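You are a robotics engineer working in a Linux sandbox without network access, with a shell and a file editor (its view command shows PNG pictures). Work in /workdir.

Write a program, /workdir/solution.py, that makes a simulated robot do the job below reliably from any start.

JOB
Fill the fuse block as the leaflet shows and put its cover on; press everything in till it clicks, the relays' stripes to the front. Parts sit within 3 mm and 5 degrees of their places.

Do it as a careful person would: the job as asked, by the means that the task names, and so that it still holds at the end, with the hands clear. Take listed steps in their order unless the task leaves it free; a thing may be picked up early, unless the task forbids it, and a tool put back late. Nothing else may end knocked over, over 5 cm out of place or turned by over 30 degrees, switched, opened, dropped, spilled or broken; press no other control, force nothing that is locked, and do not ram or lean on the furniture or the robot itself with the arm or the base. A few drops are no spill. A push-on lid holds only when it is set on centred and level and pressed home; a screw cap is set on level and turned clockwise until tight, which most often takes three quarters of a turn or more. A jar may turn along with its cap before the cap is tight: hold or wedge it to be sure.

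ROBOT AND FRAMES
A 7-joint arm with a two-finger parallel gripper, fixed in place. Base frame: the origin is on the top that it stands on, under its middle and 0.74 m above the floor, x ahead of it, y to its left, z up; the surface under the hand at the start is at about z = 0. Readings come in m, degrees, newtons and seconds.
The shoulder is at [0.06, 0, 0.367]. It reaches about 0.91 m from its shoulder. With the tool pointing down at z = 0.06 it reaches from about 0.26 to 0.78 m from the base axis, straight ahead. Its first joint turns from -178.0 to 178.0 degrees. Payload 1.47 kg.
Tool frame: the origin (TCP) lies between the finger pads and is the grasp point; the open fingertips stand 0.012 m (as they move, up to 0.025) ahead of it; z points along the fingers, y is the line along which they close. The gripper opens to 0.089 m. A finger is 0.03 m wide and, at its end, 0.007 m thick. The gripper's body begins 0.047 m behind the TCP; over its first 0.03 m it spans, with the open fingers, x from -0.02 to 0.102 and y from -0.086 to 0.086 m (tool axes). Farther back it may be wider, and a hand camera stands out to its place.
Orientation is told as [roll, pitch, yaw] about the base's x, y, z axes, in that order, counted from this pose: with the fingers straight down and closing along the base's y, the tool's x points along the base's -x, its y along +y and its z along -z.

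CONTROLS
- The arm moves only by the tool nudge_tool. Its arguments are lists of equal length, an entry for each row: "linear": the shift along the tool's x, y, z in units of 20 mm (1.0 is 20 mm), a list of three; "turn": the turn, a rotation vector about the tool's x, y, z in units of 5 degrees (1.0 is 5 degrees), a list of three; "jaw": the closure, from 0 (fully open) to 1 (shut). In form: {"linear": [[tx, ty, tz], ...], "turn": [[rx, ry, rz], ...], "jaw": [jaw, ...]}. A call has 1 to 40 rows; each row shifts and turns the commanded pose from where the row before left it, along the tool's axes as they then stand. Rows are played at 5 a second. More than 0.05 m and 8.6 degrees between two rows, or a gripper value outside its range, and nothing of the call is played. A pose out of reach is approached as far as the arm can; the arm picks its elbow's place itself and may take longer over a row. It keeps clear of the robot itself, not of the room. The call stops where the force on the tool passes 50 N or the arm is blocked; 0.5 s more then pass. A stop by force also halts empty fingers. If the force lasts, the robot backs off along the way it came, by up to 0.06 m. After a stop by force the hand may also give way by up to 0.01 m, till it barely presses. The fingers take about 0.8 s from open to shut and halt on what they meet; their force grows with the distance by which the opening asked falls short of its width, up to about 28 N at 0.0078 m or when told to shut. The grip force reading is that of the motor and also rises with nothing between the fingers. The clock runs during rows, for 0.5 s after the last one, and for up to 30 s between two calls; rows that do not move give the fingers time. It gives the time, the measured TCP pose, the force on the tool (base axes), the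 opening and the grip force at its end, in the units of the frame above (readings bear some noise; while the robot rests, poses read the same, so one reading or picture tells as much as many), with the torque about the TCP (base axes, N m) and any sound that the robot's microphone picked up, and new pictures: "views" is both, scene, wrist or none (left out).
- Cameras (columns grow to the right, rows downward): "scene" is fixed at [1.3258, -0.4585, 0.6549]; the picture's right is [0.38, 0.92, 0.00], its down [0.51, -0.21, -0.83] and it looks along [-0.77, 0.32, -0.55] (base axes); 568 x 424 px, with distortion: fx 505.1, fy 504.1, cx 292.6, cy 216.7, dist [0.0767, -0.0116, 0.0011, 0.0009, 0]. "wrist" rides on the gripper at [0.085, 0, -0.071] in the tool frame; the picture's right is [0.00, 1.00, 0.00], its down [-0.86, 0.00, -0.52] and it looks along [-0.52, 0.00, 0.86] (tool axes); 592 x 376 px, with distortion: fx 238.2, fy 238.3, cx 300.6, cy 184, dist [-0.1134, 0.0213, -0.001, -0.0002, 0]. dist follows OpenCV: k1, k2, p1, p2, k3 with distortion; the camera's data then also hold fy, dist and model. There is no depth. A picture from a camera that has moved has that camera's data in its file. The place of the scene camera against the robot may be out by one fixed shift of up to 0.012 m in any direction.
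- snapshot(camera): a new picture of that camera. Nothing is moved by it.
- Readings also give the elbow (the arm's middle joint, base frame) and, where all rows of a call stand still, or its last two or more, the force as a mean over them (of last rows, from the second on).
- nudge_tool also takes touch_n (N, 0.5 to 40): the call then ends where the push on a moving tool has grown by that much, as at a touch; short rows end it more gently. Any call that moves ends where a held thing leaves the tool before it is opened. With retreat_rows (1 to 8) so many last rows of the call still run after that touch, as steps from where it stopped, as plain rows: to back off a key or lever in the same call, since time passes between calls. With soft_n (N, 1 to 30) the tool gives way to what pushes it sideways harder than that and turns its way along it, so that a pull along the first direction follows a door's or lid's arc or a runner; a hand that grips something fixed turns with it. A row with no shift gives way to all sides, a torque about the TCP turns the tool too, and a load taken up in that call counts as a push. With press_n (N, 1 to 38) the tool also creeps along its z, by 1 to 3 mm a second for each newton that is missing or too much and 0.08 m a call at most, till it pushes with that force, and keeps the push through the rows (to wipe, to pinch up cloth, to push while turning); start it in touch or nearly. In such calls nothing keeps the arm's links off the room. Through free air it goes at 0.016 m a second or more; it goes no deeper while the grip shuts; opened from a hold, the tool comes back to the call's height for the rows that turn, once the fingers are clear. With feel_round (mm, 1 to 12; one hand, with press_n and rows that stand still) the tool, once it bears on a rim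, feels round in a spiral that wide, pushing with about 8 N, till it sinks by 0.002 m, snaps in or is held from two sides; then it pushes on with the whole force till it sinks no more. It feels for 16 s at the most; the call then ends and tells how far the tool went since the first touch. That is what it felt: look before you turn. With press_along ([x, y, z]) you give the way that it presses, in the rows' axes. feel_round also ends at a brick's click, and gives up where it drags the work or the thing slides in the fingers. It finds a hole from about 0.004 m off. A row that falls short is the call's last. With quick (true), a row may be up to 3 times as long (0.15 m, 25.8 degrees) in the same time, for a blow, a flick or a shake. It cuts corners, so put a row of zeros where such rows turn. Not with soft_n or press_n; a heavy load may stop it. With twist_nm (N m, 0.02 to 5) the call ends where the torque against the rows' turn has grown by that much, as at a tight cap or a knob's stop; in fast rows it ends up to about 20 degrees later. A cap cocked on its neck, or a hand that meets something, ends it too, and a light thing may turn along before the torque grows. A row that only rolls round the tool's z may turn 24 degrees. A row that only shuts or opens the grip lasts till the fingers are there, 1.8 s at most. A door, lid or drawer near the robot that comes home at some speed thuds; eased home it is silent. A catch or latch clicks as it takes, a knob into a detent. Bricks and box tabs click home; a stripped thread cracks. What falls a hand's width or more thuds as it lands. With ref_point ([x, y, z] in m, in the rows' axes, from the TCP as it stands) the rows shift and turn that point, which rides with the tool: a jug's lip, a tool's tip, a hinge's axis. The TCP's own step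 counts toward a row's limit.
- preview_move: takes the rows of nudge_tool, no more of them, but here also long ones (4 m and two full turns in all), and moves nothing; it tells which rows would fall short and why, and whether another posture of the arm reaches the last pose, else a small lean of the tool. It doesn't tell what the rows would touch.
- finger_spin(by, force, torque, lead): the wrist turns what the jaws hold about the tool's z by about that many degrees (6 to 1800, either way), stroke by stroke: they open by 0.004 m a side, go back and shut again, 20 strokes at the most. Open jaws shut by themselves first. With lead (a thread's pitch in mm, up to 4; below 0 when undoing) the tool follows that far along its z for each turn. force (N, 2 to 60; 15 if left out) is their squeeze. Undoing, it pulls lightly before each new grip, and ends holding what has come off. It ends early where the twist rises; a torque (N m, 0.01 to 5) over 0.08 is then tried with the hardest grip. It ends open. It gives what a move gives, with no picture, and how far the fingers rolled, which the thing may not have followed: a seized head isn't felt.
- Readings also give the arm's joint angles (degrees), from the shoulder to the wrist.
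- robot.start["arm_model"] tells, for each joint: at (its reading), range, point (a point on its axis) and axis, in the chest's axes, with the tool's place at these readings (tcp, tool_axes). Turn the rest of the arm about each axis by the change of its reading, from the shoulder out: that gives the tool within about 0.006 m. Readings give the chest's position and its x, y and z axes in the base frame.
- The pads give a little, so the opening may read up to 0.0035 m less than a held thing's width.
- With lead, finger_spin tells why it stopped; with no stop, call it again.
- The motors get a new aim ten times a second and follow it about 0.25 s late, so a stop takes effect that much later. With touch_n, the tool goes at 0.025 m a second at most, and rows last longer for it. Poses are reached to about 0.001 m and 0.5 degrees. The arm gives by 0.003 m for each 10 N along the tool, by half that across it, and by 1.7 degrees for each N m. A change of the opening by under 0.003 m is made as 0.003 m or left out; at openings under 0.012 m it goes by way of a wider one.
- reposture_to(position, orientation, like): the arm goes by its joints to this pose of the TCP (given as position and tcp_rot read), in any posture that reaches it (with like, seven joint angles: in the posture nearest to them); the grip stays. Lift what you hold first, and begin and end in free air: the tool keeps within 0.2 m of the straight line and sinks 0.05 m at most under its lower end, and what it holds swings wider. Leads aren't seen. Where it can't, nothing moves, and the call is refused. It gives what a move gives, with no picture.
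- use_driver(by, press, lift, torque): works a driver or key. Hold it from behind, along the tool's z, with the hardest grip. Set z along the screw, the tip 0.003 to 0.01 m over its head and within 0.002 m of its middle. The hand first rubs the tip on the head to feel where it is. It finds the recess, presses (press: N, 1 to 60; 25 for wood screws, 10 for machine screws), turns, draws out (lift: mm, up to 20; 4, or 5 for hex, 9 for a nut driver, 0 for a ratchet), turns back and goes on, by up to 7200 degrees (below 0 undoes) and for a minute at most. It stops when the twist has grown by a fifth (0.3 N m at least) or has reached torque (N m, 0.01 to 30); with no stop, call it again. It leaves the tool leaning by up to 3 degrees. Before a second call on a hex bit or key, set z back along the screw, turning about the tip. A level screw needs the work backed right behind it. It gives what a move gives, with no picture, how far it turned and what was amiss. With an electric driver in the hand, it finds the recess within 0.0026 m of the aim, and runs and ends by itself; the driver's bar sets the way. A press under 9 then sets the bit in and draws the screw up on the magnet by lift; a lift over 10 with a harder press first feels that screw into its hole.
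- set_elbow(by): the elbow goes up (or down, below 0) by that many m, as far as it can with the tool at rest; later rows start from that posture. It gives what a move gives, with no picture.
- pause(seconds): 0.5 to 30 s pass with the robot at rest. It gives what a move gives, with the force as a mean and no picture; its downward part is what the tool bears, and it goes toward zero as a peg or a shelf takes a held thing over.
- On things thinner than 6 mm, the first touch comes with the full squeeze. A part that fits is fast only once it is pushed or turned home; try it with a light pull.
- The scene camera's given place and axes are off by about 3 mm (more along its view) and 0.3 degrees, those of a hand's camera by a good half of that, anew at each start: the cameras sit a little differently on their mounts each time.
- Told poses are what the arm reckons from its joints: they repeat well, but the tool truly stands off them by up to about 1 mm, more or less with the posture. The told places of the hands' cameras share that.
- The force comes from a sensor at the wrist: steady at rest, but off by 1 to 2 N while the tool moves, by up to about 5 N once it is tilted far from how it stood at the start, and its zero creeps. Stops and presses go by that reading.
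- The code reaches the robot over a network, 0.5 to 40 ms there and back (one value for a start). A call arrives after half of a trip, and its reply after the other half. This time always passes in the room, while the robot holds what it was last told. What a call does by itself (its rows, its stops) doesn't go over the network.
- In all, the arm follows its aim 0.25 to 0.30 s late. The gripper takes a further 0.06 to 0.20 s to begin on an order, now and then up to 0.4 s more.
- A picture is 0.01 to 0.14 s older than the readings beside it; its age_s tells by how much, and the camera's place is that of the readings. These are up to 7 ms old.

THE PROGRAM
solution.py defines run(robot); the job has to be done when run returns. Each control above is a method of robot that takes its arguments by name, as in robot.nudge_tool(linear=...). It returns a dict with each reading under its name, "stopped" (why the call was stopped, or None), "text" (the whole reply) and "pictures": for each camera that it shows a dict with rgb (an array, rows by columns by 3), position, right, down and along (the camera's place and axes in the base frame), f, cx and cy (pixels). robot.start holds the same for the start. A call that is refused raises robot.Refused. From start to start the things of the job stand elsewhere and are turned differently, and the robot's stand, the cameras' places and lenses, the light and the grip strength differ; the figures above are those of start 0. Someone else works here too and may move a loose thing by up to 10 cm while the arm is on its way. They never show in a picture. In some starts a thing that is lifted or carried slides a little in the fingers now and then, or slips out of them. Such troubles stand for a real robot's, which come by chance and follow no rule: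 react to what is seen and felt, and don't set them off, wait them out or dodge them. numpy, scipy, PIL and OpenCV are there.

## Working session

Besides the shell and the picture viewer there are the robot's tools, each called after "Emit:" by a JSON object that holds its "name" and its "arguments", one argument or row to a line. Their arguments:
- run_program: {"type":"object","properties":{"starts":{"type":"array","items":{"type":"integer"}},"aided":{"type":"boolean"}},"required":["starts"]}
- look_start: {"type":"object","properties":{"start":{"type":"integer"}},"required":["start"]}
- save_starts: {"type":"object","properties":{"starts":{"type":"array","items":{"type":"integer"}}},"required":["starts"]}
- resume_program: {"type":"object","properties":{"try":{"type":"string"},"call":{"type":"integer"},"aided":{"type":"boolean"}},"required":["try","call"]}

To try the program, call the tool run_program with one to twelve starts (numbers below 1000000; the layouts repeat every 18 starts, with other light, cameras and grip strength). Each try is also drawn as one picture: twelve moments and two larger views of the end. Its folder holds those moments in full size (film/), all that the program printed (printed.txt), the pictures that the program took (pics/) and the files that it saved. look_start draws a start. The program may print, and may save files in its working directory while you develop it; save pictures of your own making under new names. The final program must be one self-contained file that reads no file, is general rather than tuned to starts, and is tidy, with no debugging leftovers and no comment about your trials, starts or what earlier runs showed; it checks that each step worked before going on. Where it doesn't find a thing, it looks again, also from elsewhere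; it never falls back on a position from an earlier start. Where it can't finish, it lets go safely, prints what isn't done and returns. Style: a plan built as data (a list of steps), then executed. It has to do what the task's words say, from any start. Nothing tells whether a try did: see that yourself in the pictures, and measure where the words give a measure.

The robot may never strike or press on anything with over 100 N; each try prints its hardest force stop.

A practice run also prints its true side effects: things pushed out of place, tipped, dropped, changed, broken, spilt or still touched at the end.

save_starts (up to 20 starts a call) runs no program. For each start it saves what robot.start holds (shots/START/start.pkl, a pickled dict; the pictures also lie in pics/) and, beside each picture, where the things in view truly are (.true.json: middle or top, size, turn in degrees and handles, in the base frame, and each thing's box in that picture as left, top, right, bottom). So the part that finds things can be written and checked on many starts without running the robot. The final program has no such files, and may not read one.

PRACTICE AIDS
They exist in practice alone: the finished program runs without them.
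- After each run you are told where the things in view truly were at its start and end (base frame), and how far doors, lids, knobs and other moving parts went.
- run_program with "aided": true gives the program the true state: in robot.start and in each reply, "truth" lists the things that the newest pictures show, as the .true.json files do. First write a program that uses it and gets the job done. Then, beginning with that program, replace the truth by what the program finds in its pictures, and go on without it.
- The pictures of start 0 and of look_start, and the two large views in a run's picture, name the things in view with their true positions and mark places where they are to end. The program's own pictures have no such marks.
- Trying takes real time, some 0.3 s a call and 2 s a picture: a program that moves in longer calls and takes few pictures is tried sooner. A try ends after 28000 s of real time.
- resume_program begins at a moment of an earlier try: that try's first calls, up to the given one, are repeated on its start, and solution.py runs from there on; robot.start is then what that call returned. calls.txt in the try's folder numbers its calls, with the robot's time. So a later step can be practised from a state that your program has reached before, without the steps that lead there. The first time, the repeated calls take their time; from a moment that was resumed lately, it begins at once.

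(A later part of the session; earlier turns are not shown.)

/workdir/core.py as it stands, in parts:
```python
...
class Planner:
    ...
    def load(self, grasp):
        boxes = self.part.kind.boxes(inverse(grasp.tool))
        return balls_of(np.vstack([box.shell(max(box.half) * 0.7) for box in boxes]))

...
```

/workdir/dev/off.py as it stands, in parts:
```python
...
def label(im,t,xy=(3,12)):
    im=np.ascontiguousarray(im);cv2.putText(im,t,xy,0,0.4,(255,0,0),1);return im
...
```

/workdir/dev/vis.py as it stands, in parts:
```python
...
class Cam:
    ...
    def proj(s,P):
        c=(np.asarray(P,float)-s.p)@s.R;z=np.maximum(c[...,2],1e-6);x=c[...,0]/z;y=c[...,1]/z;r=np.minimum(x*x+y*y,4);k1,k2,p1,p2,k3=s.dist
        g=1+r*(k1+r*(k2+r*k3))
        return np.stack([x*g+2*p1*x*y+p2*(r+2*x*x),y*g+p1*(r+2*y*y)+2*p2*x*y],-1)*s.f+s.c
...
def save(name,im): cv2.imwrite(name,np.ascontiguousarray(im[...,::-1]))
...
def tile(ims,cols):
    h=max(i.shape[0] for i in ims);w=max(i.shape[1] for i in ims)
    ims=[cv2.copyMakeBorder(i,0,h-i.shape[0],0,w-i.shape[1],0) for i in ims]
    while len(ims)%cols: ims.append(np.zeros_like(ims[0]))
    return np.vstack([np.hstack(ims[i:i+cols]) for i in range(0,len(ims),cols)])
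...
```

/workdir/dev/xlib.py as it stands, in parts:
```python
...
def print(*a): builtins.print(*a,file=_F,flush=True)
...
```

Emit:
{"name": "run_program", "arguments": {
  "starts": [64,65,66,67,68,69,70,71,72,73,74,75]
}}

```text
start 64: the program ran to its end; ended at 955 s after 575 calls; force stops 0; side effects: none; picture: runs/035_start64/film.png
truly, at the start (base frame, m): blade fuse middle [0.447, -0.071, 0.004], turned -77.0 degrees; blade fuse middle [0.402, 0.335, 0.004], turned 72.0 degrees; blade fuse middle [0.399, 0.193, 0.004], turned 50.0 degrees; blade fuse middle [0.682, 0.266, 0.004], turned 98.0 degrees; blade fuse middle [0.49, 0.004, 0.004], turned 149.0 degrees; blade fuse middle [0.609, 0.042, 0.004], turned -54.0 degrees; blade fuse middle [0.481, 0.333, 0.004], turned -150.0 degrees; blade fuse middle [0.277, 0.068, 0.004], turned -110.0 degrees; plug-in relay middle [0.278, -0.03, 0.025], turned -135.0 degrees; plug-in relay middle [0.41, -0.147, 0.014], turned 24.0 degrees; plug-in relay middle [0.322, -0.074, 0.025], turned -135.0 degrees; fuse cover middle [0.206, -0.239, 0.03], turned 142.0 degrees; leaflet middle [0.678, -0.091, 0.133], turned -138.0 degrees
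truly, at the end (base frame, m): blade fuse middle [0.463, 0.118, 0.033], turned 45.0 degrees; blade fuse middle [0.434, 0.09, 0.032], turned 45.0 degrees; blade fuse middle [0.406, 0.061, 0.033], turned 45.0 degrees; blade fuse middle [0.38, 0.086, 0.033], turned -135.0 degrees; blade fuse middle [0.437, 0.143, 0.032], turned 45.0 degrees; blade fuse middle [0.409, 0.115, 0.033], turned 45.0 degrees; blade fuse middle [0.378, 0.033, 0.033], turned 45.0 degrees; blade fuse middle [0.352, 0.058, 0.033], turned -135.0 degrees; plug-in relay middle [0.488, 0.084, 0.035], turned -135.0 degrees; plug-in relay middle [0.45, 0.045, 0.035], turned -134.0 degrees; plug-in relay middle [0.412, 0.007, 0.035], turned -135.0 degrees; fuse cover middle [0.424, 0.071, 0.05], turned -135.0 degrees
Trying again: the red fuse is no longer where it was.

start 65: the program ran to its end; ended at 1060 s after 610 calls; force stops 0; side effects: none; picture: runs/035_start65/film.png
truly, at the start (base frame, m): blade fuse middle [0.282, 0.669, 0.004], turned 96.0 degrees; blade fuse middle [0.486, 0.594, 0.004], turned -52.0 degrees; blade fuse middle [0.128, 0.641, 0.004], turned -109.0 degrees; blade fuse middle [0.347, 0.356, 0.004], turned 140.0 degrees; blade fuse middle [0.167, 0.462, 0.004], turned 78.0 degrees; blade fuse middle [0.111, 0.348, 0.004], turned 4.0 degrees; blade fuse middle [0.131, 0.577, 0.004], turned -30.0 degrees; blade fuse middle [0.366, 0.418, 0.004], turned 72.0 degrees; plug-in relay middle [0.218, 0.175, 0.025], turned -90.0 degrees; plug-in relay middle [0.244, 0.096, 0.014], turned 87.0 degrees; plug-in relay middle [0.28, 0.175, 0.025], turned -90.0 degrees; fuse cover middle [0.239, -0.072, 0.03], turned 74.0 degrees; leaflet middle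 [0.54, 0.33, 0.133], turned -95.0 degrees
truly, at the end (base frame, m): blade fuse middle [0.208, 0.29, 0.033], turned 90.0 degrees; blade fuse middle [0.244, 0.37, 0.033], turned 90.0 degrees; blade fuse middle [0.208, 0.37, 0.033], turned 90.0 degrees; blade fuse middle [0.208, 0.33, 0.033], turned 90.0 degrees; blade fuse middle [0.208, 0.41, 0.032], turned 90.0 degrees; blade fuse middle [0.244, 0.33, 0.032], turned 90.0 degrees; blade fuse middle [0.244, 0.29, 0.032], turned 90.0 degrees; blade fuse middle [0.244, 0.41, 0.032], turned 90.0 degrees; plug-in relay middle [0.286, 0.404, 0.035], turned -90.0 degrees; plug-in relay middle [0.286, 0.35, 0.035], turned -90.0 degrees; plug-in relay middle [0.286, 0.296, 0.035], turned -90.0 degrees; fuse cover middle [0.25, 0.35, 0.05], turned 90.0 degrees

start 66: the program ran to its end; ended at 975 s after 591 calls; force stops 0; side effects: none; picture: runs/035_start66/film.png
truly, at the start (base frame, m): blade fuse middle [0.412, -0.101, 0.004], turned -14.0 degrees; blade fuse middle [0.385, -0.479, 0.004], turned -6.0 degrees; blade fuse middle [0.107, -0.383, 0.004], turned -149.0 degrees; blade fuse middle [0.364, -0.414, 0.004], turned -138.0 degrees; blade fuse middle [0.228, -0.326, 0.007], turned -1.0 degrees; blade fuse middle [0.356, -0.541, 0.004], turned -169.0 degrees; blade fuse middle [0.405, -0.341, 0.004], turned 62.0 degrees; blade fuse middle [0.037, -0.255, 0.004], turned -27.0 degrees; plug-in relay middle [0.094, -0.574, 0.014], turned -57.0 degrees; plug-in relay middle [0.342, -0.625, 0.025], turned -90.0 degrees; plug-in relay middle [0.28, -0.625, 0.025], turned -90.0 degrees; fuse cover middle [0.149, -0.776, 0.03], turned -175.0 degrees; leaflet middle [0.544, -0.485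, 0.133], turned -89.0 degrees
truly, at the end (base frame, m): blade fuse middle [0.208, -0.51, 0.033], turned 90.0 degrees; blade fuse middle [0.244, -0.43, 0.033], turned 90.0 degrees; blade fuse middle [0.208, -0.43, 0.032], turned 90.0 degrees; blade fuse middle [0.244, -0.51, 0.032], turned 90.0 degrees; blade fuse middle [0.208, -0.39, 0.033], turned 90.0 degrees; blade fuse middle [0.244, -0.47, 0.032], turned 90.0 degrees; blade fuse middle [0.208, -0.47, 0.032], turned 90.0 degrees; blade fuse middle [0.244, -0.39, 0.032], turned 90.0 degrees; plug-in relay middle [0.286, -0.396, 0.035], turned -90.0 degrees; plug-in relay middle [0.286, -0.45, 0.035], turned -90.0 degrees; plug-in relay middle [0.286, -0.504, 0.036], turned -90.0 degrees; fuse cover middle [0.25, -0.45, 0.05], turned 90.0 degrees; leaflet middle [0.544, -0.485, 0.133], turned -89.0 degrees

start 67: the program ran to its end; ended at 1088 s after 650 calls; force stops 4, the hardest at 50 N; side effects: none; picture: runs/035_start67/film.png
truly, at the start (base frame, m): blade fuse middle [0.499, -0.221, 0.004], turned -140.0 degrees; blade fuse middle [0.458, -0.312, 0.004], turned 102.0 degrees; blade fuse middle [0.533, 0.032, 0.004], turned 148.0 degrees; blade fuse middle [0.382, -0.293, 0.004], turned -179.0 degrees; blade fuse middle [0.222, -0.07, 0.004], turned -10.0 degrees; blade fuse middle [0.576, -0.263, 0.004], turned -141.0 degrees; blade fuse middle [0.657, 0.046, 0.004], turned -170.0 degrees; blade fuse middle [0.355, 0.138, 0.004], turned 145.0 degrees; plug-in relay middle [0.664, -0.213, 0.014], turned -31.0 degrees; plug-in relay middle [0.792, 0.037, 0.014], turned 96.0 degrees; plug-in relay middle [0.725, -0.07, 0.025], turned 0.0 degrees; fuse cover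 middle [0.904, -0.079, 0.03], turned -178.0 degrees; leaflet middle [0.658, 0.2, 0.133], turned -1.0 degrees
truly, at the end (base frame, m): blade fuse middle [0.49, -0.106, 0.033], turned 180.0 degrees; blade fuse middle [0.53, -0.106, 0.032], turned 180.0 degrees; blade fuse middle [0.57, -0.106, 0.032], turned 180.0 degrees; blade fuse middle [0.57, -0.142, 0.032], turned -180.0 degrees; blade fuse middle [0.49, -0.142, 0.033], turned 180.0 degrees; blade fuse middle [0.53, -0.142, 0.032], turned -180.0 degrees; blade fuse middle [0.611, -0.106, 0.033], turned 180.0 degrees; blade fuse middle [0.61, -0.142, 0.033], turned -180.0 degrees; plug-in relay middle [0.496, -0.064, 0.035], turned 0.0 degrees; plug-in relay middle [0.55, -0.064, 0.035], turned 0.0 degrees; plug-in relay middle [0.604, -0.064, 0.035], turned 0.0 degrees; fuse cover middle [0.55, -0.1, 0.05], turned 179.0 degrees

start 68: the program ran to its end; ended at 1025 s after 603 calls; force stops 0; side effects: none; picture: runs/035_start68/film.png
truly, at the start (base frame, m): blade fuse middle [0.499, 0.339, 0.004], turned 106.0 degrees; blade fuse middle [0.532, -0.042, 0.004], turned 168.0 degrees; blade fuse middle [0.577, 0.071, 0.004], turned -9.0 degrees; blade fuse middle [0.63, 0.023, 0.004], turned 47.0 degrees; blade fuse middle [0.369, 0.192, 0.004], turned -2.0 degrees; blade fuse middle [0.599, 0.332, 0.004], turned -134.0 degrees; blade fuse middle [0.694, 0.242, 0.004], turned -22.0 degrees; blade fuse middle [0.675, 0.092, 0.004], turned -113.0 degrees; plug-in relay middle [0.278, -0.03, 0.025], turned -135.0 degrees; plug-in relay middle [0.453, -0.123, 0.014], turned -57.0 degrees; plug-in relay middle [0.322, -0.074, 0.025], turned -135.0 degrees; fuse cover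 middle [0.17, -0.163, 0.03], turned -172.0 degrees
truly, at the end (base frame, m): blade fuse middle [0.352, 0.058, 0.033], turned -135.0 degrees; blade fuse middle [0.434, 0.089, 0.033], turned 45.0 degrees; blade fuse middle [0.406, 0.061, 0.032], turned 45.0 degrees; blade fuse middle [0.378, 0.033, 0.032], turned 45.0 degrees; blade fuse middle [0.437, 0.143, 0.033], turned 45.0 degrees; blade fuse middle [0.409, 0.115, 0.033], turned 45.0 degrees; blade fuse middle [0.381, 0.087, 0.033], turned -135.0 degrees; blade fuse middle [0.463, 0.118, 0.032], turned 45.0 degrees; plug-in relay middle [0.488, 0.083, 0.036], turned -135.0 degrees; plug-in relay middle [0.45, 0.045, 0.035], turned -135.0 degrees; plug-in relay middle [0.411, 0.007, 0.036], turned -135.0 degrees; fuse cover middle [0.424, 0.071, 0.05], turned -135.0 degrees; leaflet middle [0.633, -0.162, 0.133], turned -135.0 degrees

start 69: the program ran to its end; ended at 994 s after 598 calls; force stops 1, the hardest at 50 N; side effects: none; picture: runs/035_start69/film.png
truly, at the start (base frame, m): blade fuse middle [0.328, -0.266, 0.004], turned -35.0 degrees; blade fuse middle [0.25, -0.253, 0.004], turned -136.0 degrees; blade fuse middle [-0.071, -0.265, 0.004], turned -108.0 degrees; blade fuse middle [0.056, -0.375, 0.004], turned 104.0 degrees; blade fuse middle [0.269, -0.202, 0.004], turned 145.0 degrees; blade fuse middle [0.153, -0.324, 0.005], turned -76.0 degrees; blade fuse middle [0.219, -0.104, 0.004], turned -51.0 degrees; blade fuse middle [0.05, -0.464, 0.004], turned -71.0 degrees; plug-in relay middle [0.205, -0.54, 0.014], turned 146.0 degrees; plug-in relay middle [0.436, -0.447, 0.025], turned -45.0 degrees; plug-in relay middle [0.393, -0.491, 0.025],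 turned -45.0 degrees; fuse cover middle [0.489, -0.651, 0.03], turned -69.0 degrees; leaflet middle [0.515, -0.25, 0.133], turned -47.0 degrees
truly, at the end (base frame, m): blade fuse middle [0.201, -0.351, 0.033], turned 135.0 degrees; blade fuse middle [0.229, -0.379, 0.032], turned 135.0 degrees; blade fuse middle [0.204, -0.405, 0.033], turned 135.0 degrees; blade fuse middle [0.286, -0.436, 0.032], turned 135.0 degrees; blade fuse middle [0.176, -0.376, 0.033], turned 135.0 degrees; blade fuse middle [0.258, -0.407, 0.033], turned 135.0 degrees; blade fuse middle [0.232, -0.433, 0.032], turned 135.0 degrees; blade fuse middle [0.261, -0.461, 0.032], turned 135.0 degrees; plug-in relay middle [0.235, -0.325, 0.035], turned -45.0 degrees; plug-in relay middle [0.273, -0.363, 0.035], turned -45.0 degrees; plug-in relay middle [0.311, -0.401, 0.035], turned -45.0 degrees; fuse cover middle [0.248, -0.389, 0.05], turned -45.0 degrees

start 70: the program ran to its end; ended at 997 s after 612 calls; force stops 2, the hardest at 50 N; side effects: none; picture: runs/035_start70/film.png
truly, at the start (base frame, m): blade fuse middle [0.562, 0.038, 0.004], turned 3.0 degrees; blade fuse middle [0.417, -0.083, 0.004], turned -129.0 degrees; blade fuse middle [0.491, -0.328, 0.004], turned 118.0 degrees; blade fuse middle [0.215, -0.203, 0.004], turned 86.0 degrees; blade fuse middle [0.541, -0.236, 0.004], turned 163.0 degrees; blade fuse middle [0.403, 0.04, 0.004], turned 16.0 degrees; blade fuse middle [0.417, -0.258, 0.004], turned 42.0 degrees; blade fuse middle [0.432, -0.172, 0.004], turned 139.0 degrees; plug-in relay middle [0.725, -0.132, 0.025], turned 0.0 degrees; plug-in relay middle [0.725, -0.008, 0.025], turned 0.0 degrees; plug-in relay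 middle [0.725, -0.07, 0.025], turned 0.0 degrees; fuse cover middle [0.894, -0.028, 0.03], turned -69.0 degrees; leaflet middle [0.546, 0.203, 0.133], turned -3.0 degrees
truly, at the end (base frame, m): blade fuse middle [0.61, -0.142, 0.033], turned 180.0 degrees; blade fuse middle [0.53, -0.106, 0.033], turned 180.0 degrees; blade fuse middle [0.53, -0.142, 0.033], turned 180.0 degrees; blade fuse middle [0.57, -0.142, 0.032], turned 180.0 degrees; blade fuse middle [0.49, -0.142, 0.033], turned 180.0 degrees; blade fuse middle [0.57, -0.106, 0.032], turned 180.0 degrees; blade fuse middle [0.61, -0.106, 0.032], turned 180.0 degrees; blade fuse middle [0.49, -0.106, 0.032], turned 180.0 degrees; plug-in relay middle [0.496, -0.064, 0.035], turned 0.0 degrees; plug-in relay middle [0.55, -0.064, 0.035], turned 0.0 degrees; plug-in relay middle [0.604, -0.064, 0.035], turned 0.0 degrees; fuse cover middle [0.55, -0.1, 0.05], turned 0.0 degrees; leaflet middle [0.546, 0.203, 0.133], turned -3.0 degrees
Trying again: the blue fuse is no longer where it was.

start 71: the program ran to its end; ended at 1023 s after 594 calls; force stops 0; side effects: none; picture: runs/035_start71/film.png
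truly, at the start (base frame, m): blade fuse middle [0.05, 0.439, 0.004], turned 109.0 degrees; blade fuse middle [0.393, 0.447, 0.004], turned -72.0 degrees; blade fuse middle [0.322, 0.382, 0.004], turned -134.0 degrees; blade fuse middle [0.245, 0.63, 0.004], turned -35.0 degrees; blade fuse middle [0.254, 0.544, 0.004], turned -104.0 degrees; blade fuse middle [0.371, 0.306, 0.004], turned -160.0 degrees; blade fuse middle [0.165, 0.589, 0.004], turned 172.0 degrees; blade fuse middle [0.42, 0.529, 0.004], turned 172.0 degrees; plug-in relay middle [0.218, 0.075, 0.025], turned -90.0 degrees; plug-in relay middle [0.342, 0.075, 0.025], turned -90.0 degrees; plug-in relay middle [0.28, 0.075, 0.025], turned -90.0 degrees; fuse cover middle [0.34, -0.136, 0.03], turned -172.0 degrees; leaflet middle [0.526, 0.269, 0.133], turned -90.0 degrees
truly, at the end (base frame, m): blade fuse middle [0.244, 0.31, 0.033], turned 90.0 degrees; blade fuse middle [0.244, 0.27, 0.032], turned 90.0 degrees; blade fuse middle [0.208, 0.27, 0.032], turned -90.0 degrees; blade fuse middle [0.208, 0.23, 0.033], turned -90.0 degrees; blade fuse middle [0.208, 0.31, 0.032], turned 90.0 degrees; blade fuse middle [0.244, 0.23, 0.032], turned -90.0 degrees; blade fuse middle [0.244, 0.19, 0.033], turned -90.0 degrees; blade fuse middle [0.208, 0.19, 0.033], turned -90.0 degrees; plug-in relay middle [0.286, 0.304, 0.036], turned -90.0 degrees; plug-in relay middle [0.286, 0.25, 0.035], turned -90.0 degrees; plug-in relay middle [0.286, 0.196, 0.036], turned -90.0 degrees; fuse cover middle [0.25, 0.25, 0.05], turned -90.0 degrees; leaflet middle [0.526, 0.269, 0.133], turned -90.0 degrees
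Trying again: the yellow fuse was not gripped.
Trying again: the yellow fuse is no longer where it was.

start 72: the program ran to its end; ended at 1045 s after 611 calls; force stops 1, the hardest at 50 N; side effects: none; picture: runs/035_start72/film.png
truly, at the start (base frame, m): blade fuse middle [0.264, -0.256, 0.004], turned 10.0 degrees; blade fuse middle [0.383, -0.093, 0.008], turned -26.0 degrees; blade fuse middle [0.158, 0.03, 0.004], turned -9.0 degrees; blade fuse middle [0.476, -0.016, 0.004], turned -106.0 degrees; blade fuse middle [0.541, 0.043, 0.004], turned -14.0 degrees; blade fuse middle [0.436, -0.243, 0.004], turned 43.0 degrees; blade fuse middle [0.57, -0.228, 0.004], turned 41.0 degrees; blade fuse middle [0.428, 0.037, 0.004], turned -49.0 degrees; plug-in relay middle [0.753, -0.11, 0.014], turned 122.0 degrees; plug-in relay middle [0.675, -0.008, 0.025], turned 0.0 degrees; plug-in relay middle [0.675, -0.07, 0.025], turned 0.0 degrees; fuse cover middle [0.875, -0.013, 0.03], turned 83.0 degrees
truly, at the end (base frame, m): blade fuse middle [0.56, -0.142, 0.033], turned -180.0 degrees; blade fuse middle [0.48, -0.106, 0.032], turned 180.0 degrees; blade fuse middle [0.48, -0.142, 0.033], turned 180.0 degrees; blade fuse middle [0.56, -0.106, 0.032], turned 180.0 degrees; blade fuse middle [0.44, -0.142, 0.033], turned 180.0 degrees; blade fuse middle [0.52, -0.106, 0.033], turned 180.0 degrees; blade fuse middle [0.52, -0.142, 0.033], turned 180.0 degrees; blade fuse middle [0.44, -0.106, 0.033], turned 180.0 degrees; plug-in relay middle [0.446, -0.064, 0.035], turned 0.0 degrees; plug-in relay middle [0.5, -0.064, 0.035], turned 0.0 degrees; plug-in relay middle [0.554, -0.064, 0.035], turned 0.0 degrees; fuse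 cover middle [0.5, -0.1, 0.05], turned -180.0 degrees; leaflet middle [0.485, 0.196, 0.133], turned 4.0 degrees
Trying again: the orange fuse is no longer where it was.

start 73: the program ran to its end; ended at 1000 s after 594 calls; force stops 3, the hardest at 50 N; side effects: none; picture: runs/035_start73/film.png
truly, at the start (base frame, m): blade fuse middle [0.442, 0.31, 0.004], turned -86.0 degrees; blade fuse middle [0.378, -0.049, 0.004], turned 89.0 degrees; blade fuse middle [0.338, 0.203, 0.004], turned 107.0 degrees; blade fuse middle [0.58, 0.078, 0.004], turned -17.0 degrees; blade fuse middle [0.684, 0.071, 0.004], turned 176.0 degrees; blade fuse middle [0.34, 0.114, 0.004], turned -47.0 degrees; blade fuse middle [0.583, 0.354, 0.004], turned -121.0 degrees; blade fuse middle [0.519, 0.31, 0.004], turned 145.0 degrees; plug-in relay middle [0.213, 0.122, 0.014], turned 37.0 degrees; plug-in relay middle [0.366, -0.118, 0.025], turned -135.0 degrees; plug-in relay middle [0.322, -0.074, 0.025], turned -135.0 degrees; fuse cover middle [0.161, -0.169, 0.03], turned 110.0 degrees
truly, at the end (base frame, m): blade fuse middle [0.463, 0.118, 0.032], turned 45.0 degrees; blade fuse middle [0.435, 0.089, 0.033], turned 45.0 degrees; blade fuse middle [0.409, 0.115, 0.033], turned 45.0 degrees; blade fuse middle [0.378, 0.033, 0.032], turned 45.0 degrees; blade fuse middle [0.437, 0.143, 0.033], turned 45.0 degrees; blade fuse middle [0.406, 0.061, 0.034], turned 45.0 degrees; blade fuse middle [0.381, 0.087, 0.032], turned -135.0 degrees; blade fuse middle [0.352, 0.058, 0.033], turned -135.0 degrees; plug-in relay middle [0.488, 0.084, 0.035], turned -135.0 degrees; plug-in relay middle [0.45, 0.045, 0.035], turned -135.0 degrees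; plug-in relay middle [0.411, 0.007, 0.036], turned -135.0 degrees; fuse cover middle [0.424, 0.071, 0.05], turned 45.0 degrees; leaflet middle [0.542, -0.217, 0.133], turned -143.0 degrees

start 74: the program ran to its end; ended at 1364 s after 870 calls; force stops 0; side effects: none; picture: runs/035_start74/film.png
truly, at the start (base frame, m): blade fuse middle [0.544, 0.053, 0.004], turned 112.0 degrees; blade fuse middle [0.454, 0.048, 0.004], turned -107.0 degrees; blade fuse middle [0.493, -0.275, 0.004], turned -124.0 degrees; blade fuse middle [0.377, 0.108, 0.004], turned 66.0 degrees; blade fuse middle [0.257, 0.12, 0.004], turned 7.0 degrees; blade fuse middle [0.544, -0.182, 0.004], turned 179.0 degrees; blade fuse middle [0.642, -0.175, 0.004], turned -117.0 degrees; blade fuse middle [0.664, -0.067, 0.006], turned 0.0 degrees; plug-in relay middle [0.599, -0.257, 0.014], turned 60.0 degrees; plug-in relay middle [0.656, 0.029, 0.014], turned 176.0 degrees; plug-in relay middle [0.725, -0.02, 0.025], turned 0.0 degrees; fuse cover middle [0.906, -0.06, 0.03], turned 146.0 degrees; leaflet middle [0.535, 0.257, 0.133], turned -1.0 degrees
truly, at the end (base frame, m): blade fuse middle [0.49, -0.056, 0.032], turned 180.0 degrees; blade fuse middle [0.53, -0.056, 0.033], turned 0.0 degrees; blade fuse middle [0.53, -0.092, 0.032], turned 180.0 degrees; blade fuse middle [0.57, -0.092, 0.033], turned 180.0 degrees; blade fuse middle [0.49, -0.092, 0.033], turned 180.0 degrees; blade fuse middle [0.57, -0.056, 0.032], turned -180.0 degrees; blade fuse middle [0.61, -0.056, 0.033], turned 180.0 degrees; blade fuse middle [0.61, -0.092, 0.032], turned 180.0 degrees; plug-in relay middle [0.496, -0.014, 0.036], turned 0.0 degrees; plug-in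 relay middle [0.55, -0.014, 0.035], turned 0.0 degrees; plug-in relay middle [0.604, -0.014, 0.035], turned 0.0 degrees; fuse cover middle [0.937, -0.126, 0.03], turned 146.0 degrees
Trying again: the grey relay slipped out of the fingers.
Trying again: the arm was stopped: the held thing left the tool; the commanded pose is now the measured one.
Trying again: the arm was stopped: the held thing left the tool; the commanded pose is now the measured one.
Trying again: no loose clear cover was found.
Trying again: no loose clear cover was found.
Trying again: no loose clear cover was found.
Stopped: no loose clear cover was found. Not done: put the cover on.

start 75: the program ran to its end; ended at 1015 s after 613 calls; force stops 0; side effects: none; picture: runs/035_start75/film.png
truly, at the start (base frame, m): blade fuse middle [0.328, 0.096, 0.004], turned -105.0 degrees; blade fuse middle [0.166, -0.006, 0.004], turned -147.0 degrees; blade fuse middle [0.258, 0.14, 0.004], turned 12.0 degrees; blade fuse middle [0.297, -0.156, 0.004], turned -112.0 degrees; blade fuse middle [0.562, -0.178, 0.004], turned -90.0 degrees; blade fuse middle [0.423, 0.058, 0.004], turned -113.0 degrees; blade fuse middle [0.438, -0.179, 0.004], turned 7.0 degrees; blade fuse middle [0.522, 0.072, 0.004], turned -154.0 degrees; plug-in relay middle [0.675, -0.082, 0.025], turned 0.0 degrees; plug-in relay middle [0.589, 0.06, 0.014], turned -165.0 degrees; plug-in relay middle [0.675, -0.02, 0.025], turned 0.0 degrees; fuse cover middle [0.847, -0.048, 0.03], turned 108.0 degrees; leaflet middle [0.523, 0.245, 0.133], turned -4.0 degrees
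truly, at the end (base frame, m): blade fuse middle [0.56, -0.092, 0.033], turned 180.0 degrees; blade fuse middle [0.48, -0.056, 0.033], turned 180.0 degrees; blade fuse middle [0.48, -0.092, 0.033], turned -180.0 degrees; blade fuse middle [0.52, -0.092, 0.033], turned 180.0 degrees; blade fuse middle [0.44, -0.092, 0.032], turned 180.0 degrees; blade fuse middle [0.52, -0.056, 0.032], turned 180.0 degrees; blade fuse middle [0.56, -0.056, 0.033], turned -180.0 degrees; blade fuse middle [0.44, -0.056, 0.032], turned -180.0 degrees; plug-in relay middle [0.446, -0.014, 0.035], turned 0.0 degrees; plug-in relay middle [0.5, -0.014, 0.035], turned 0.0 degrees; plug-in relay middle [0.554, -0.014, 0.035], turned 0.0 degrees; fuse cover middle [0.5, -0.05, 0.05], turned 180.0 degrees; leaflet middle [0.523, 0.245, 0.133], turned -4.0 degrees
Trying again: the purple relay is no longer where it was.
```

```bash
cd /workdir; cat runs/035_start74/printed.txt; ls runs/035_start74/pics | grep png | tr '\n' ' '; cat runs/035_start74/pics/$(ls runs/035_start74/pics | grep json | tail -1); cat dev/off.py; cat dev/vis.py
```

```text
Trying again: the grey relay slipped out of the fingers.
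Trying again: the arm was stopped: the held thing left the tool; the commanded pose is now the measured one.
Trying again: the arm was stopped: the held thing left the tool; the commanded pose is now the measured one.
Trying again: no loose clear cover was found.
Trying again: no loose clear cover was found.
Trying again: no loose clear cover was found.
Stopped: no loose clear cover was found. Not done: put the cover on.
000_scene.png 000_wrist.png 004_wrist.png 006_wrist.png 010_wrist.png 012_wrist.png 015_wrist.png 017_wrist.png 019_wrist.png 022_wrist.png 024_wrist.png 026_wrist.png 029_wrist.png 036_wrist.png 049_wrist.png 051_wrist.png 058_wrist.png 073_wrist.png 078_wrist.png 094_wrist.png 112_wrist.png 118_wrist.png 131_wrist.png 137_wrist.png 151_wrist.png 156_wrist.png 169_wrist.png 189_wrist.png 191_wrist.png 193_wrist.png 197_wrist.png 210_wrist.png 228_wrist.png 234_wrist.png 249_wrist.png 270_wrist.png 276_wrist.png 287_wrist.png 290_wrist.png 292_wrist.png 297_wrist.png 305_wrist.png 307_wrist.png 309_wrist.png 330_wrist.png 356_wrist.png 376_wrist.png 382_wrist.png 394_wrist.png 400_wrist.png 422_wrist.png 442_wrist.png 448_wrist.png 460_wrist.png 465_wrist.png 484_wrist.png 504_wrist.png 511_wrist.png 528_wrist.png 547_wrist.png 554_wrist.png 577_wrist.png 597_wrist.png 601_wrist.png 614_wrist.png 619_wrist.png 653_wrist.png 674_wrist.png 676_wrist.png 680_wrist.png 692_wrist.png 698_wrist.png 720_wrist.png 741_wrist.png 749_wrist.png 757_wrist.png 765_wrist.png 767_wrist.png 769_wrist.png 771_wrist.png 773_wrist.png 775_wrist.png 778_wrist.png 780_wrist.png 782_wrist.png 784_wrist.png 786_wrist.png 788_wrist.png 790_wrist.png 792_wrist.png 794_wrist.png 797_wrist.png 799_wrist.png 801_wrist.png 803_wrist.png 805_wrist.png 808_wrist.png 810_wrist.png 812_wrist.png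 814_wrist.png 816_wrist.png 818_wrist.png 820_wrist.png 822_wrist.png 824_wrist.png 826_wrist.png 828_wrist.png 830_wrist.png 833_wrist.png 835_wrist.png 838_wrist.png 840_wrist.png 842_wrist.png 844_wrist.png 846_wrist.png 849_wrist.png 851_wrist.png 853_wrist.png 855_wrist.png 857_wrist.png 859_wrist.png 861_wrist.png 863_wrist.png 865_wrist.png 867_wrist.png 869_wrist.png 871_wrist.png 873_wrist.png 875_wrist.png 878_wrist.png 880_wrist.png 882_wrist.png 884_wrist.png 886_wrist.png 889_wrist.png 891_wrist.png 894_wrist.png 896_wrist.png 898_wrist.png 900_wrist.png 902_wrist.png 904_wrist.png 906_wrist.png 908_wrist.png 910_wrist.png 912_wrist.png 914_wrist.png 916_wrist.png 919_wrist.png 921_wrist.png 923_wrist.png 925_wrist.png 927_wrist.png 930_wrist.png {"position": [0.5506, -0.1676, 0.3767], "right": [0.8657, -0.5006, 0.0003], "down": [-0.4953, -0.8565, 0.1456], "along": [-0.0727, -0.1262, -0.9893], "f": 238.2, "cx": 300.6, "cy": 184.0, "fy": 238.3, "dist": [-0.1134, 0.0213, -0.001, -0.0002, 0], "model": "radial", "age_s": 0.032}# offline worlds from the truth
import sys,pickle,json,time
sys.path.insert(0,'dev');sys.path.insert(0,'.')
import vis
from core import *
np.set_printoptions(precision=1,suppress=True,linewidth=170)
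def world_of(i,flip=0):
    c,y=vis.benchpose(i);w=World(level(c[0]*1e3,c[1]*1e3,0,np.degrees(y)))
    w.leaflet=w.bench@level(30,195);w.holder=w.bench@level(-210,30)
    cols=iter('red orange yellow green blue orange yellow green'.split());rc=iter(['grey','purple','black'])
    for t in vis.truth(i):
        p=np.array(t['centre'])*1e3
        if 'leaflet' in t['name']: w.leaflet=level(p[0],p[1],0,t['yaw'])@level(0,-100)
        elif 'cover' in t['name']: w.parts.append(Part('clear',level(p[0],p[1],50.5,t['yaw'])))
        elif 'relay' in t['name']:
            if t['tilt']==0: w.parts.append(Part(next(rc),level(p[0],p[1],30.5,t['yaw'])))
            else: w.parts.append(Part(next(rc),frame((p[0],p[1],14),rot(2,t['yaw']+90+flip)@LYING)@frame((0,0,5.5))))
        elif 'fuse' in t['name']:
            lean=np.degrees(np.arcsin((t['foot_top_z'][1]*1e3-9)/30))
            R=rot(2,t['yaw']+flip)@LYING
            w.parts.append(Part(next(cols),frame((p[0],p[1],max(4.45,p[2])),R)@frame((0,0,6.35))))
    return w
import glob,re
def load_run(d,only=None):
    D=pickle.load(open(d+'/log.pkl','rb'));out=[]
    for e in D['pics']:
        if only and not only(e): continue
        sh=dict(e['shot']);sh['rgb']=cv2.imdecode(e['png'],1)[...,::-1]
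        p=Picture(sh,e['tool']@D['mount'],e['tool'],e['opening']);p.tag=e['tag'];p.n=e['n'];p.truth=e['truth'];p.expected=e.get('expected');p.colour=e.get('colour');out.append(p)
    D['pictures']=out;D['start']=int(re.search(r'start(\d+)',d).group(1));D['world']=World(D['bench'],D['holder'],D['leaflet'],D.get('white'));D['dir']=d
    return D
def u8(p): return np.clip(getattr(p,'rgb',p),0,255).astype(np.uint8)
def label(im,t,xy=(3,12)):
    im=np.ascontiguousarray(im);cv2.putText(im,t,xy,0,0.4,(255,0,0),1);return im
DATA=sorted(glob.glob('runs/01[12]_*'),key=lambda d:int(d.split('start')[1]))
def all_truth(D):
    th={}
    for p in D['pictures']:
        for t in p.truth or []: th[(t['name'],tuple(t['centre']))]=t
    return list(th.values())
def full_world(D):
    w=D['world'];t=[t for t in all_truth(D) if 'leaflet' in t['name']][0]
    w.leaflet=level(t['centre'][0]*1e3,t['centre'][1]*1e3,0,t['yaw'])@level(0,-100)
    v=np.vstack([p.sample(apply(w.leaflet@SHEET_PLANE,grid(range(-200,201,10),(10,14),(0,)))) for p in D['pictures']]);v=v[np.isfinite(v).all(1)]
    m=np.median(v,0);w.white=m/m.mean();D['paper']=m
    return w
def draw(im,p,boxes,col,sc=1):
    for b in boxes:
        c=b.corners()
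        for i in range(8):
            for j in range(i):
                if (CORNERS[i]!=CORNERS[j]).sum()==1:
                    uv=(p.project(np.linspace(c[i],c[j],6))+.5)*sc-.5
                    cv2.polylines(im,[np.round(uv*16).astype(np.int32)],False,col,1,cv2.LINE_AA,4)
    return im
def state_of(run,n):
    D=pickle.load(open('runs/'+run+'/log.pkl','rb'));S=pickle.load(open('runs/'+run+'/states.pkl','rb'))
    k=max(k for k in S if k<=n);name,parts,layout,opening,near=pickle.loads(S[k])
    w=World(D['bench'],D['holder'],D['leaflet'],D['white']);w.parts=[Part(*p) for p in parts]
    sock=[s for s in SOCKETS+[COVER_SEAT] if s.name==name][0]
    return D,w,sock,layout.get(name,'clear')
def pose_at(D,n):
    r=D['log'][n-1][2];return frame(np.array(r['position'])*1e3,Rotation.from_euler('xyz',r['tcp_rot'],degrees=True).as_matrix()@FINGERS_DOWN)
import numpy as np, cv2, json, pickle
np.set_printoptions(precision=4,suppress=True,linewidth=160)
class Cam:
    def __init__(s,d):
        s.rgb=d['rgb'];s.p=np.array(d['position'],float);M=np.array([d['right'],d['down'],d['along']],float).T
        u,_,vt=np.linalg.svd(M);s.R=u@vt
        s.f=np.array([d['f'],d.get('fy',d['f'])]);s.c=np.array([d['cx'],d['cy']]);s.dist=np.array(d.get('dist',np.zeros(5)),float)
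    def proj(s,P):
        c=(np.asarray(P,float)-s.p)@s.R;z=np.maximum(c[...,2],1e-6);x=c[...,0]/z;y=c[...,1]/z;r=np.minimum(x*x+y*y,4);k1,k2,p1,p2,k3=s.dist
        g=1+r*(k1+r*(k2+r*k3))
        return np.stack([x*g+2*p1*x*y+p2*(r+2*x*x),y*g+p1*(r+2*y*y)+2*p2*x*y],-1)*s.f+s.c
    def ray(s,uv):
        uv=np.asarray(uv,float);K=np.array([[s.f[0],0,s.c[0]],[0,s.f[1],s.c[1]],[0,0,1]])
        n=cv2.undistortPointsIter(uv.reshape(-1,1,2),K,s.dist,None,None,(3,40,1e-9)).reshape(uv.shape)
        d=np.concatenate([n,np.ones(n.shape[:-1]+(1,))],-1)@s.R.T
        return d/np.linalg.norm(d,axis=-1,keepdims=True)
    def hit(s,uv,z,n=(0,0,1.)):
        d=s.ray(uv);n=np.array(n);return s.p+d*((z-s.p@n)/(d@n))[...,None]
    def ortho(s,c,half,res,z,yaw=0):
        xs=np.arange(-half[0],half[0]+res/2,res);ys=np.arange(half[1],-half[1]-res/2,-res);X,Y=np.meshgrid(xs,ys)
        cs,sn=np.cos(yaw),np.sin(yaw)
        uv=s.proj(np.stack([c[0]+cs*X-sn*Y,c[1]+sn*X+cs*Y,X*0+z],-1)).astype(np.float32)
        return cv2.remap(s.rgb,uv[...,0],uv[...,1],cv2.INTER_CUBIC)
def load(path):
    d=json.load(open(path+'.json'));d['rgb']=cv2.imread(path+'.png')[...,::-1].copy();return Cam(d)
def tri(obs):
    A=np.zeros((3,3));b=np.zeros(3)
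    for c,uv in obs:
        d=c.ray(np.array(uv,float));M=np.eye(3)-np.outer(d,d);A+=M;b+=M@c.p
    P=np.linalg.solve(A,b);return P,[round(float(np.linalg.norm(c.proj(P)-uv)),1) for c,uv in obs]
def grid(im,half,res,step=0.01,c=(0,0)):
    im=im.copy();H,W=im.shape[:2]
    for k in range(-100,100):
        x=int(round((k*step-c[0]+half[0])/res));y=int(round((half[1]-k*step+c[1])/res))
        if 0<=x<W: cv2.line(im,(x,0),(x,8),(255,0,0));cv2.line(im,(x,H-8),(x,H),(255,0,0));cv2.putText(im,'%d'%round(k*step*1e3),(x-8,20),0,0.33,(255,0,0),1)
        if 0<=y<H: cv2.line(im,(0,y),(8,y),(255,0,0));cv2.line(im,(W-8,y),(W,y),(255,0,0));cv2.putText(im,'%d'%round(k*step*1e3),(10,y+4),0,0.33,(255,0,0),1)
    return im
def save(name,im): cv2.imwrite(name,np.ascontiguousarray(im[...,::-1]))
from scipy.spatial.transform import Rotation as Rot
import copy
def corr(c,e):
    d=copy.copy(c);d.p=c.p+c.R@e[:3];d.R=c.R@Rot.from_rotvec(e[3:]).as_matrix();return d
def boxedges(c,size,R=np.eye(3)):
    S=np.array([[i,j,k] for i in(-1,1) for j in(-1,1) for k in(-1,1)]);V=np.array(c)+(S*np.array(size)/2)@R.T
    return [(V[a],V[b]) for a in range(8) for b in range(a) if (S[a]!=S[b]).sum()==1]
def overlay(c,edges,sc=3,crop=None,gain=1.,col=(255,0,0)):
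    im=cv2.resize(np.clip((c.rgb/255.)**(1/gain)*255,0,255).astype(np.uint8),None,fx=sc,fy=sc,interpolation=cv2.INTER_CUBIC)
    for a,b in edges:
        P=np.linspace(a,b,20)
        if ((P-c.p)@c.R[:,2]).min()<0.02: continue
        uv=(c.proj(P)+.5)*sc-.5
        cv2.polylines(im,[np.round(uv*16).astype(np.int32)],False,col,1,cv2.LINE_AA,4)
    if crop: im=im[int(crop[1]*sc):int(crop[3]*sc),int(crop[0]*sc):int(crop[2]*sc)]
    return np.ascontiguousarray(im)
def tile(ims,cols):
    h=max(i.shape[0] for i in ims);w=max(i.shape[1] for i in ims)
    ims=[cv2.copyMakeBorder(i,0,h-i.shape[0],0,w-i.shape[1],0) for i in ims]
    while len(ims)%cols: ims.append(np.zeros_like(ims[0]))
    return np.vstack([np.hstack(ims[i:i+cols]) for i in range(0,len(ims),cols)])
def st(i,c='scene'): return Cam(pickle.load(open(f'shots/{i}/start.pkl','rb'))['pictures'][c])
def truth(i):
    th={}
    for c in ('scene','wrist'):
        for t in json.load(open(f'shots/{i}/pics/000_{c}.true.json'))['things']: th[(t['name'],tuple(t['centre']))]=t
    return list(th.values())
def benchpose(i):
    rs=[t for t in truth(i) if 'relay' in t['name'] and t['tilt']==0];yaw=np.radians(rs[0]['yaw'])
    R=np.array([[np.cos(yaw),-np.sin(yaw)],[np.sin(yaw),np.cos(yaw)]])
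    c=st(i);dk=[c.ortho(t['centre'],(.006,.006),.002,.04).astype(int).sum(2).mean() for t in rs]
    return np.array(rs[int(np.argmin(dk))]['centre'][:2])-R@[.175,.03],yaw
```

View /workdir/runs/035_start74/film.png

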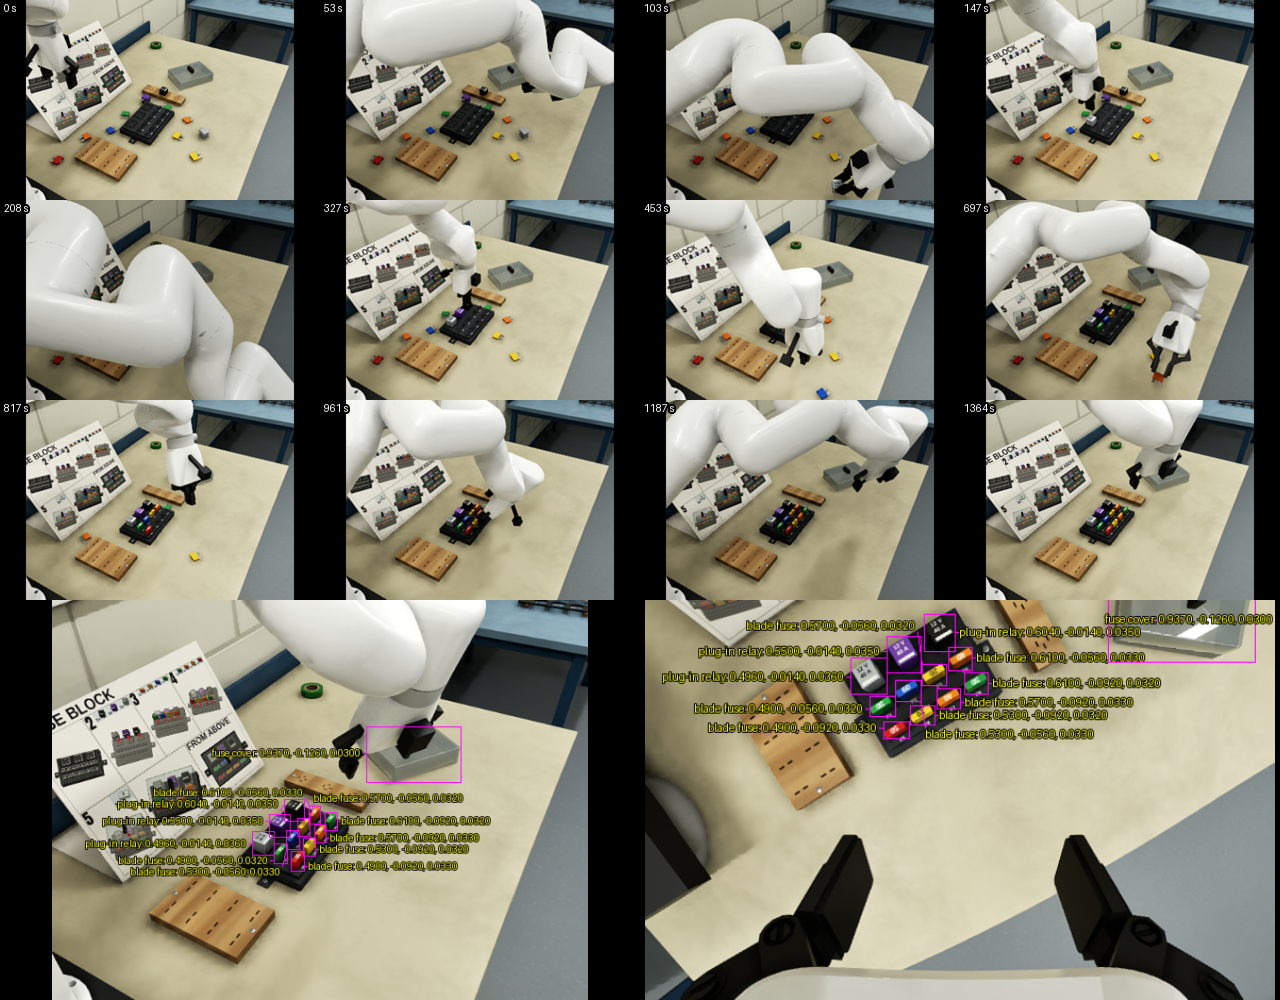

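```bash
cd /workdir && cat > dev/c1.py <<'E'
from off import *
d = 'runs/035_start74/pics/'
ims = []
for f in sorted(glob.glob(d + '*_wrist.png')):
    n = int(f.split('/')[-1][:3])
    if n < 755 and n not in (19, 22) or n > 845: continue
    c = vis.load(f[:-4]); uv = c.proj(np.array([.937, -.126, .05]))
    seen = 0 < uv[0] < 592 and 0 < uv[1] < 376
    print(n, (c.p * 1e3), uv, round(np.linalg.norm(c.p - [.937, -.126, .05]) * 1e3), seen)
    if seen: ims.append(label(cv2.resize(c.rgb, None, fx=.66, fy=.66), str(n)))
vis.save('v/a.png', vis.tile(ims[:12], 3))
E
PYTHONPATH=dev python dev/c1.py
```

```text
Traceback (most recent call last):
  File "/workdir/dev/c1.py", line 1, in <module>
    from off import *
  File "/workdir/dev/off.py", line 4, in <module>
    import vis
  File "/workdir/dev/vis.py", line 1, in <module>
    import numpy as np, cv2, json, pickle
ModuleNotFoundError: No module named 'cv2'
```

View /workdir/v/a.png

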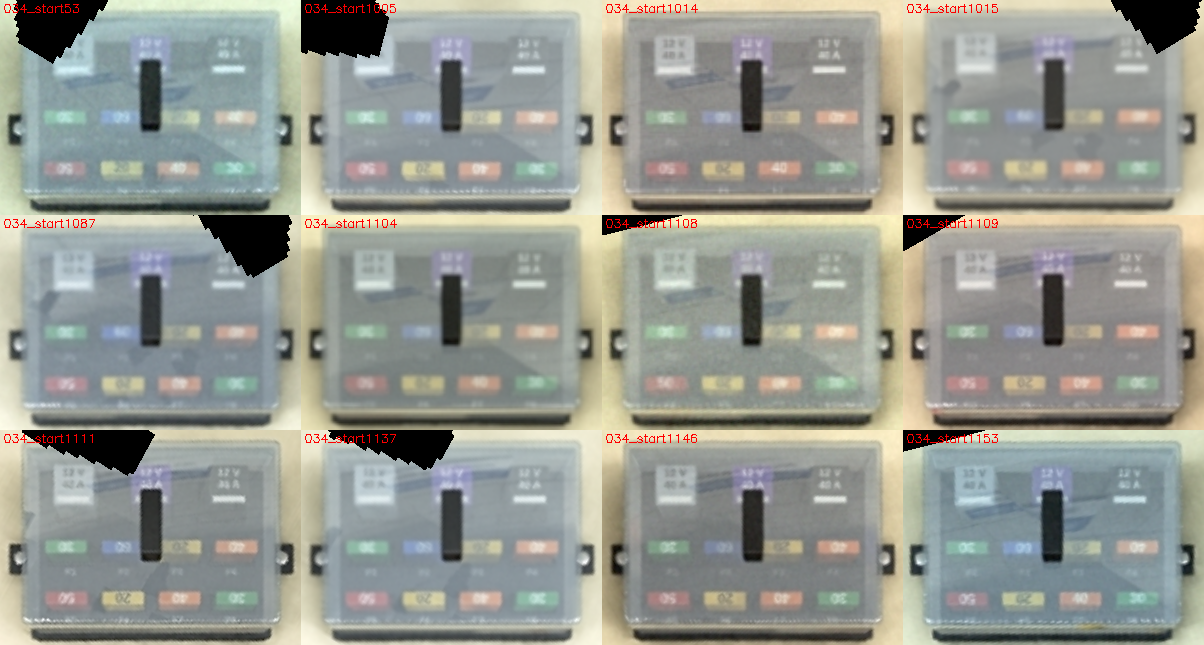

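```bash
cd /workdir && python dev/c1.py
```

```text
19 [880.6 -50.5 336.6] [332.9  75.7] 302 True
22 [610.1 -50.  336.6] [102.2 -33.6] 441 False
757 [906.7 -59.6 308. ] [362.5 122.2] 268 True
765 [906.2 -58.7 307.8] [363.  122.3] 268 True
767 [906.  -59.5 298. ] [364.7 121.2] 259 True
769 [880.7 -48.5 298.3] [375.4  96.9] 266 True
771 [647.7  18.5 287.3] [607.1  78.4] 401 False
773 [318.8  -9.5 297.2] [797.6 249.2] 676 False
775 [ 419.5 -189.2  297.6] [762.2  97.4] 577 False
778 [ 700.5 -247.3  297.1] [440.3 -63.8] 363 False
780 [ 219.8 -168.6  297.4] [ 966.2 -294.5] 760 False
782 [268.6 140.9 297.7] [588.4 522.6] 761 False
784 [549.   91.5 296.9] [584.9 316.2] 509 True
786 [800.1 132.  296.8] [499.6 278.8] 382 True
788 [ 449.5 -328.8  297.5] [ 663.4 -325.5] 583 False
790 [ 303.6 -204.6  209.4] [-9.4e+10 -1.1e+11] 658 False
792 [331.5  51.4 209.3] [ 3.9e+10 -1.1e+11] 651 False
794 [270.4 190.6 257.4] [ 8.9e+10 -1.8e+11] 767 False
797 [ 107.1 -292.4  209.5] [-1.7e+11 -6.4e+10] 861 False
799 [ 421.4 -189.   297.4] [ 224.9 -489.4] 575 False
801 [318.5  -8.5 297.3] [791.7 250. ] 676 False
803 [609.3  28.6 286.9] [548.2 221.6] 433 True
805 [879.3 -48.4 296.7] [392.7 140.4] 265 True
808 [906.6 -59.1 296.7] [366.3 120.1] 257 True
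810 [881.  -48.6 297.1] [376.6  95.4] 265 True
812 [647.5  18.4 286.4] [608.7  76.5] 401 False
814 [318.1  -8.5 297.4] [795.8 248.8] 677 False
816 [ 419.5 -188.8  297.5] [761.5  97.6] 577 False
818 [ 700.4 -247.6  298. ] [440.4 -62.6] 364 False
820 [ 219.8 -168.5  297.8] [ 968.3 -292.4] 760 False
822 [268.6 141.2 297.4] [590.2 522.2] 761 False
824 [549.9  91.5 297.7] [585.6 315.3] 508 True
826 [800.4 132.1 296.9] [501.5 280. ] 382 True
828 [ 449.9 -328.4  297.1] [ 667.  -331.5] 582 False
830 [ 304.  -204.5  209.3] [-9.3e+10 -1.1e+11] 657 False
833 [332.2  50.9 209.2] [ 3.9e+10 -1.1e+11] 650 False
835 [270.7 190.2 257.2] [ 8.9e+10 -1.8e+11] 766 False
838 [ 107.1 -292.5  209.7] [-1.7e+11 -6.3e+10] 861 False
840 [ 421.1 -188.7  297.2] [ 223.1 -497.4] 575 False
842 [318.6  -7.8 297.4] [795.8 250.4] 676 False
844 [609.7  28.5 287.1] [546.9 222. ] 433 True
```

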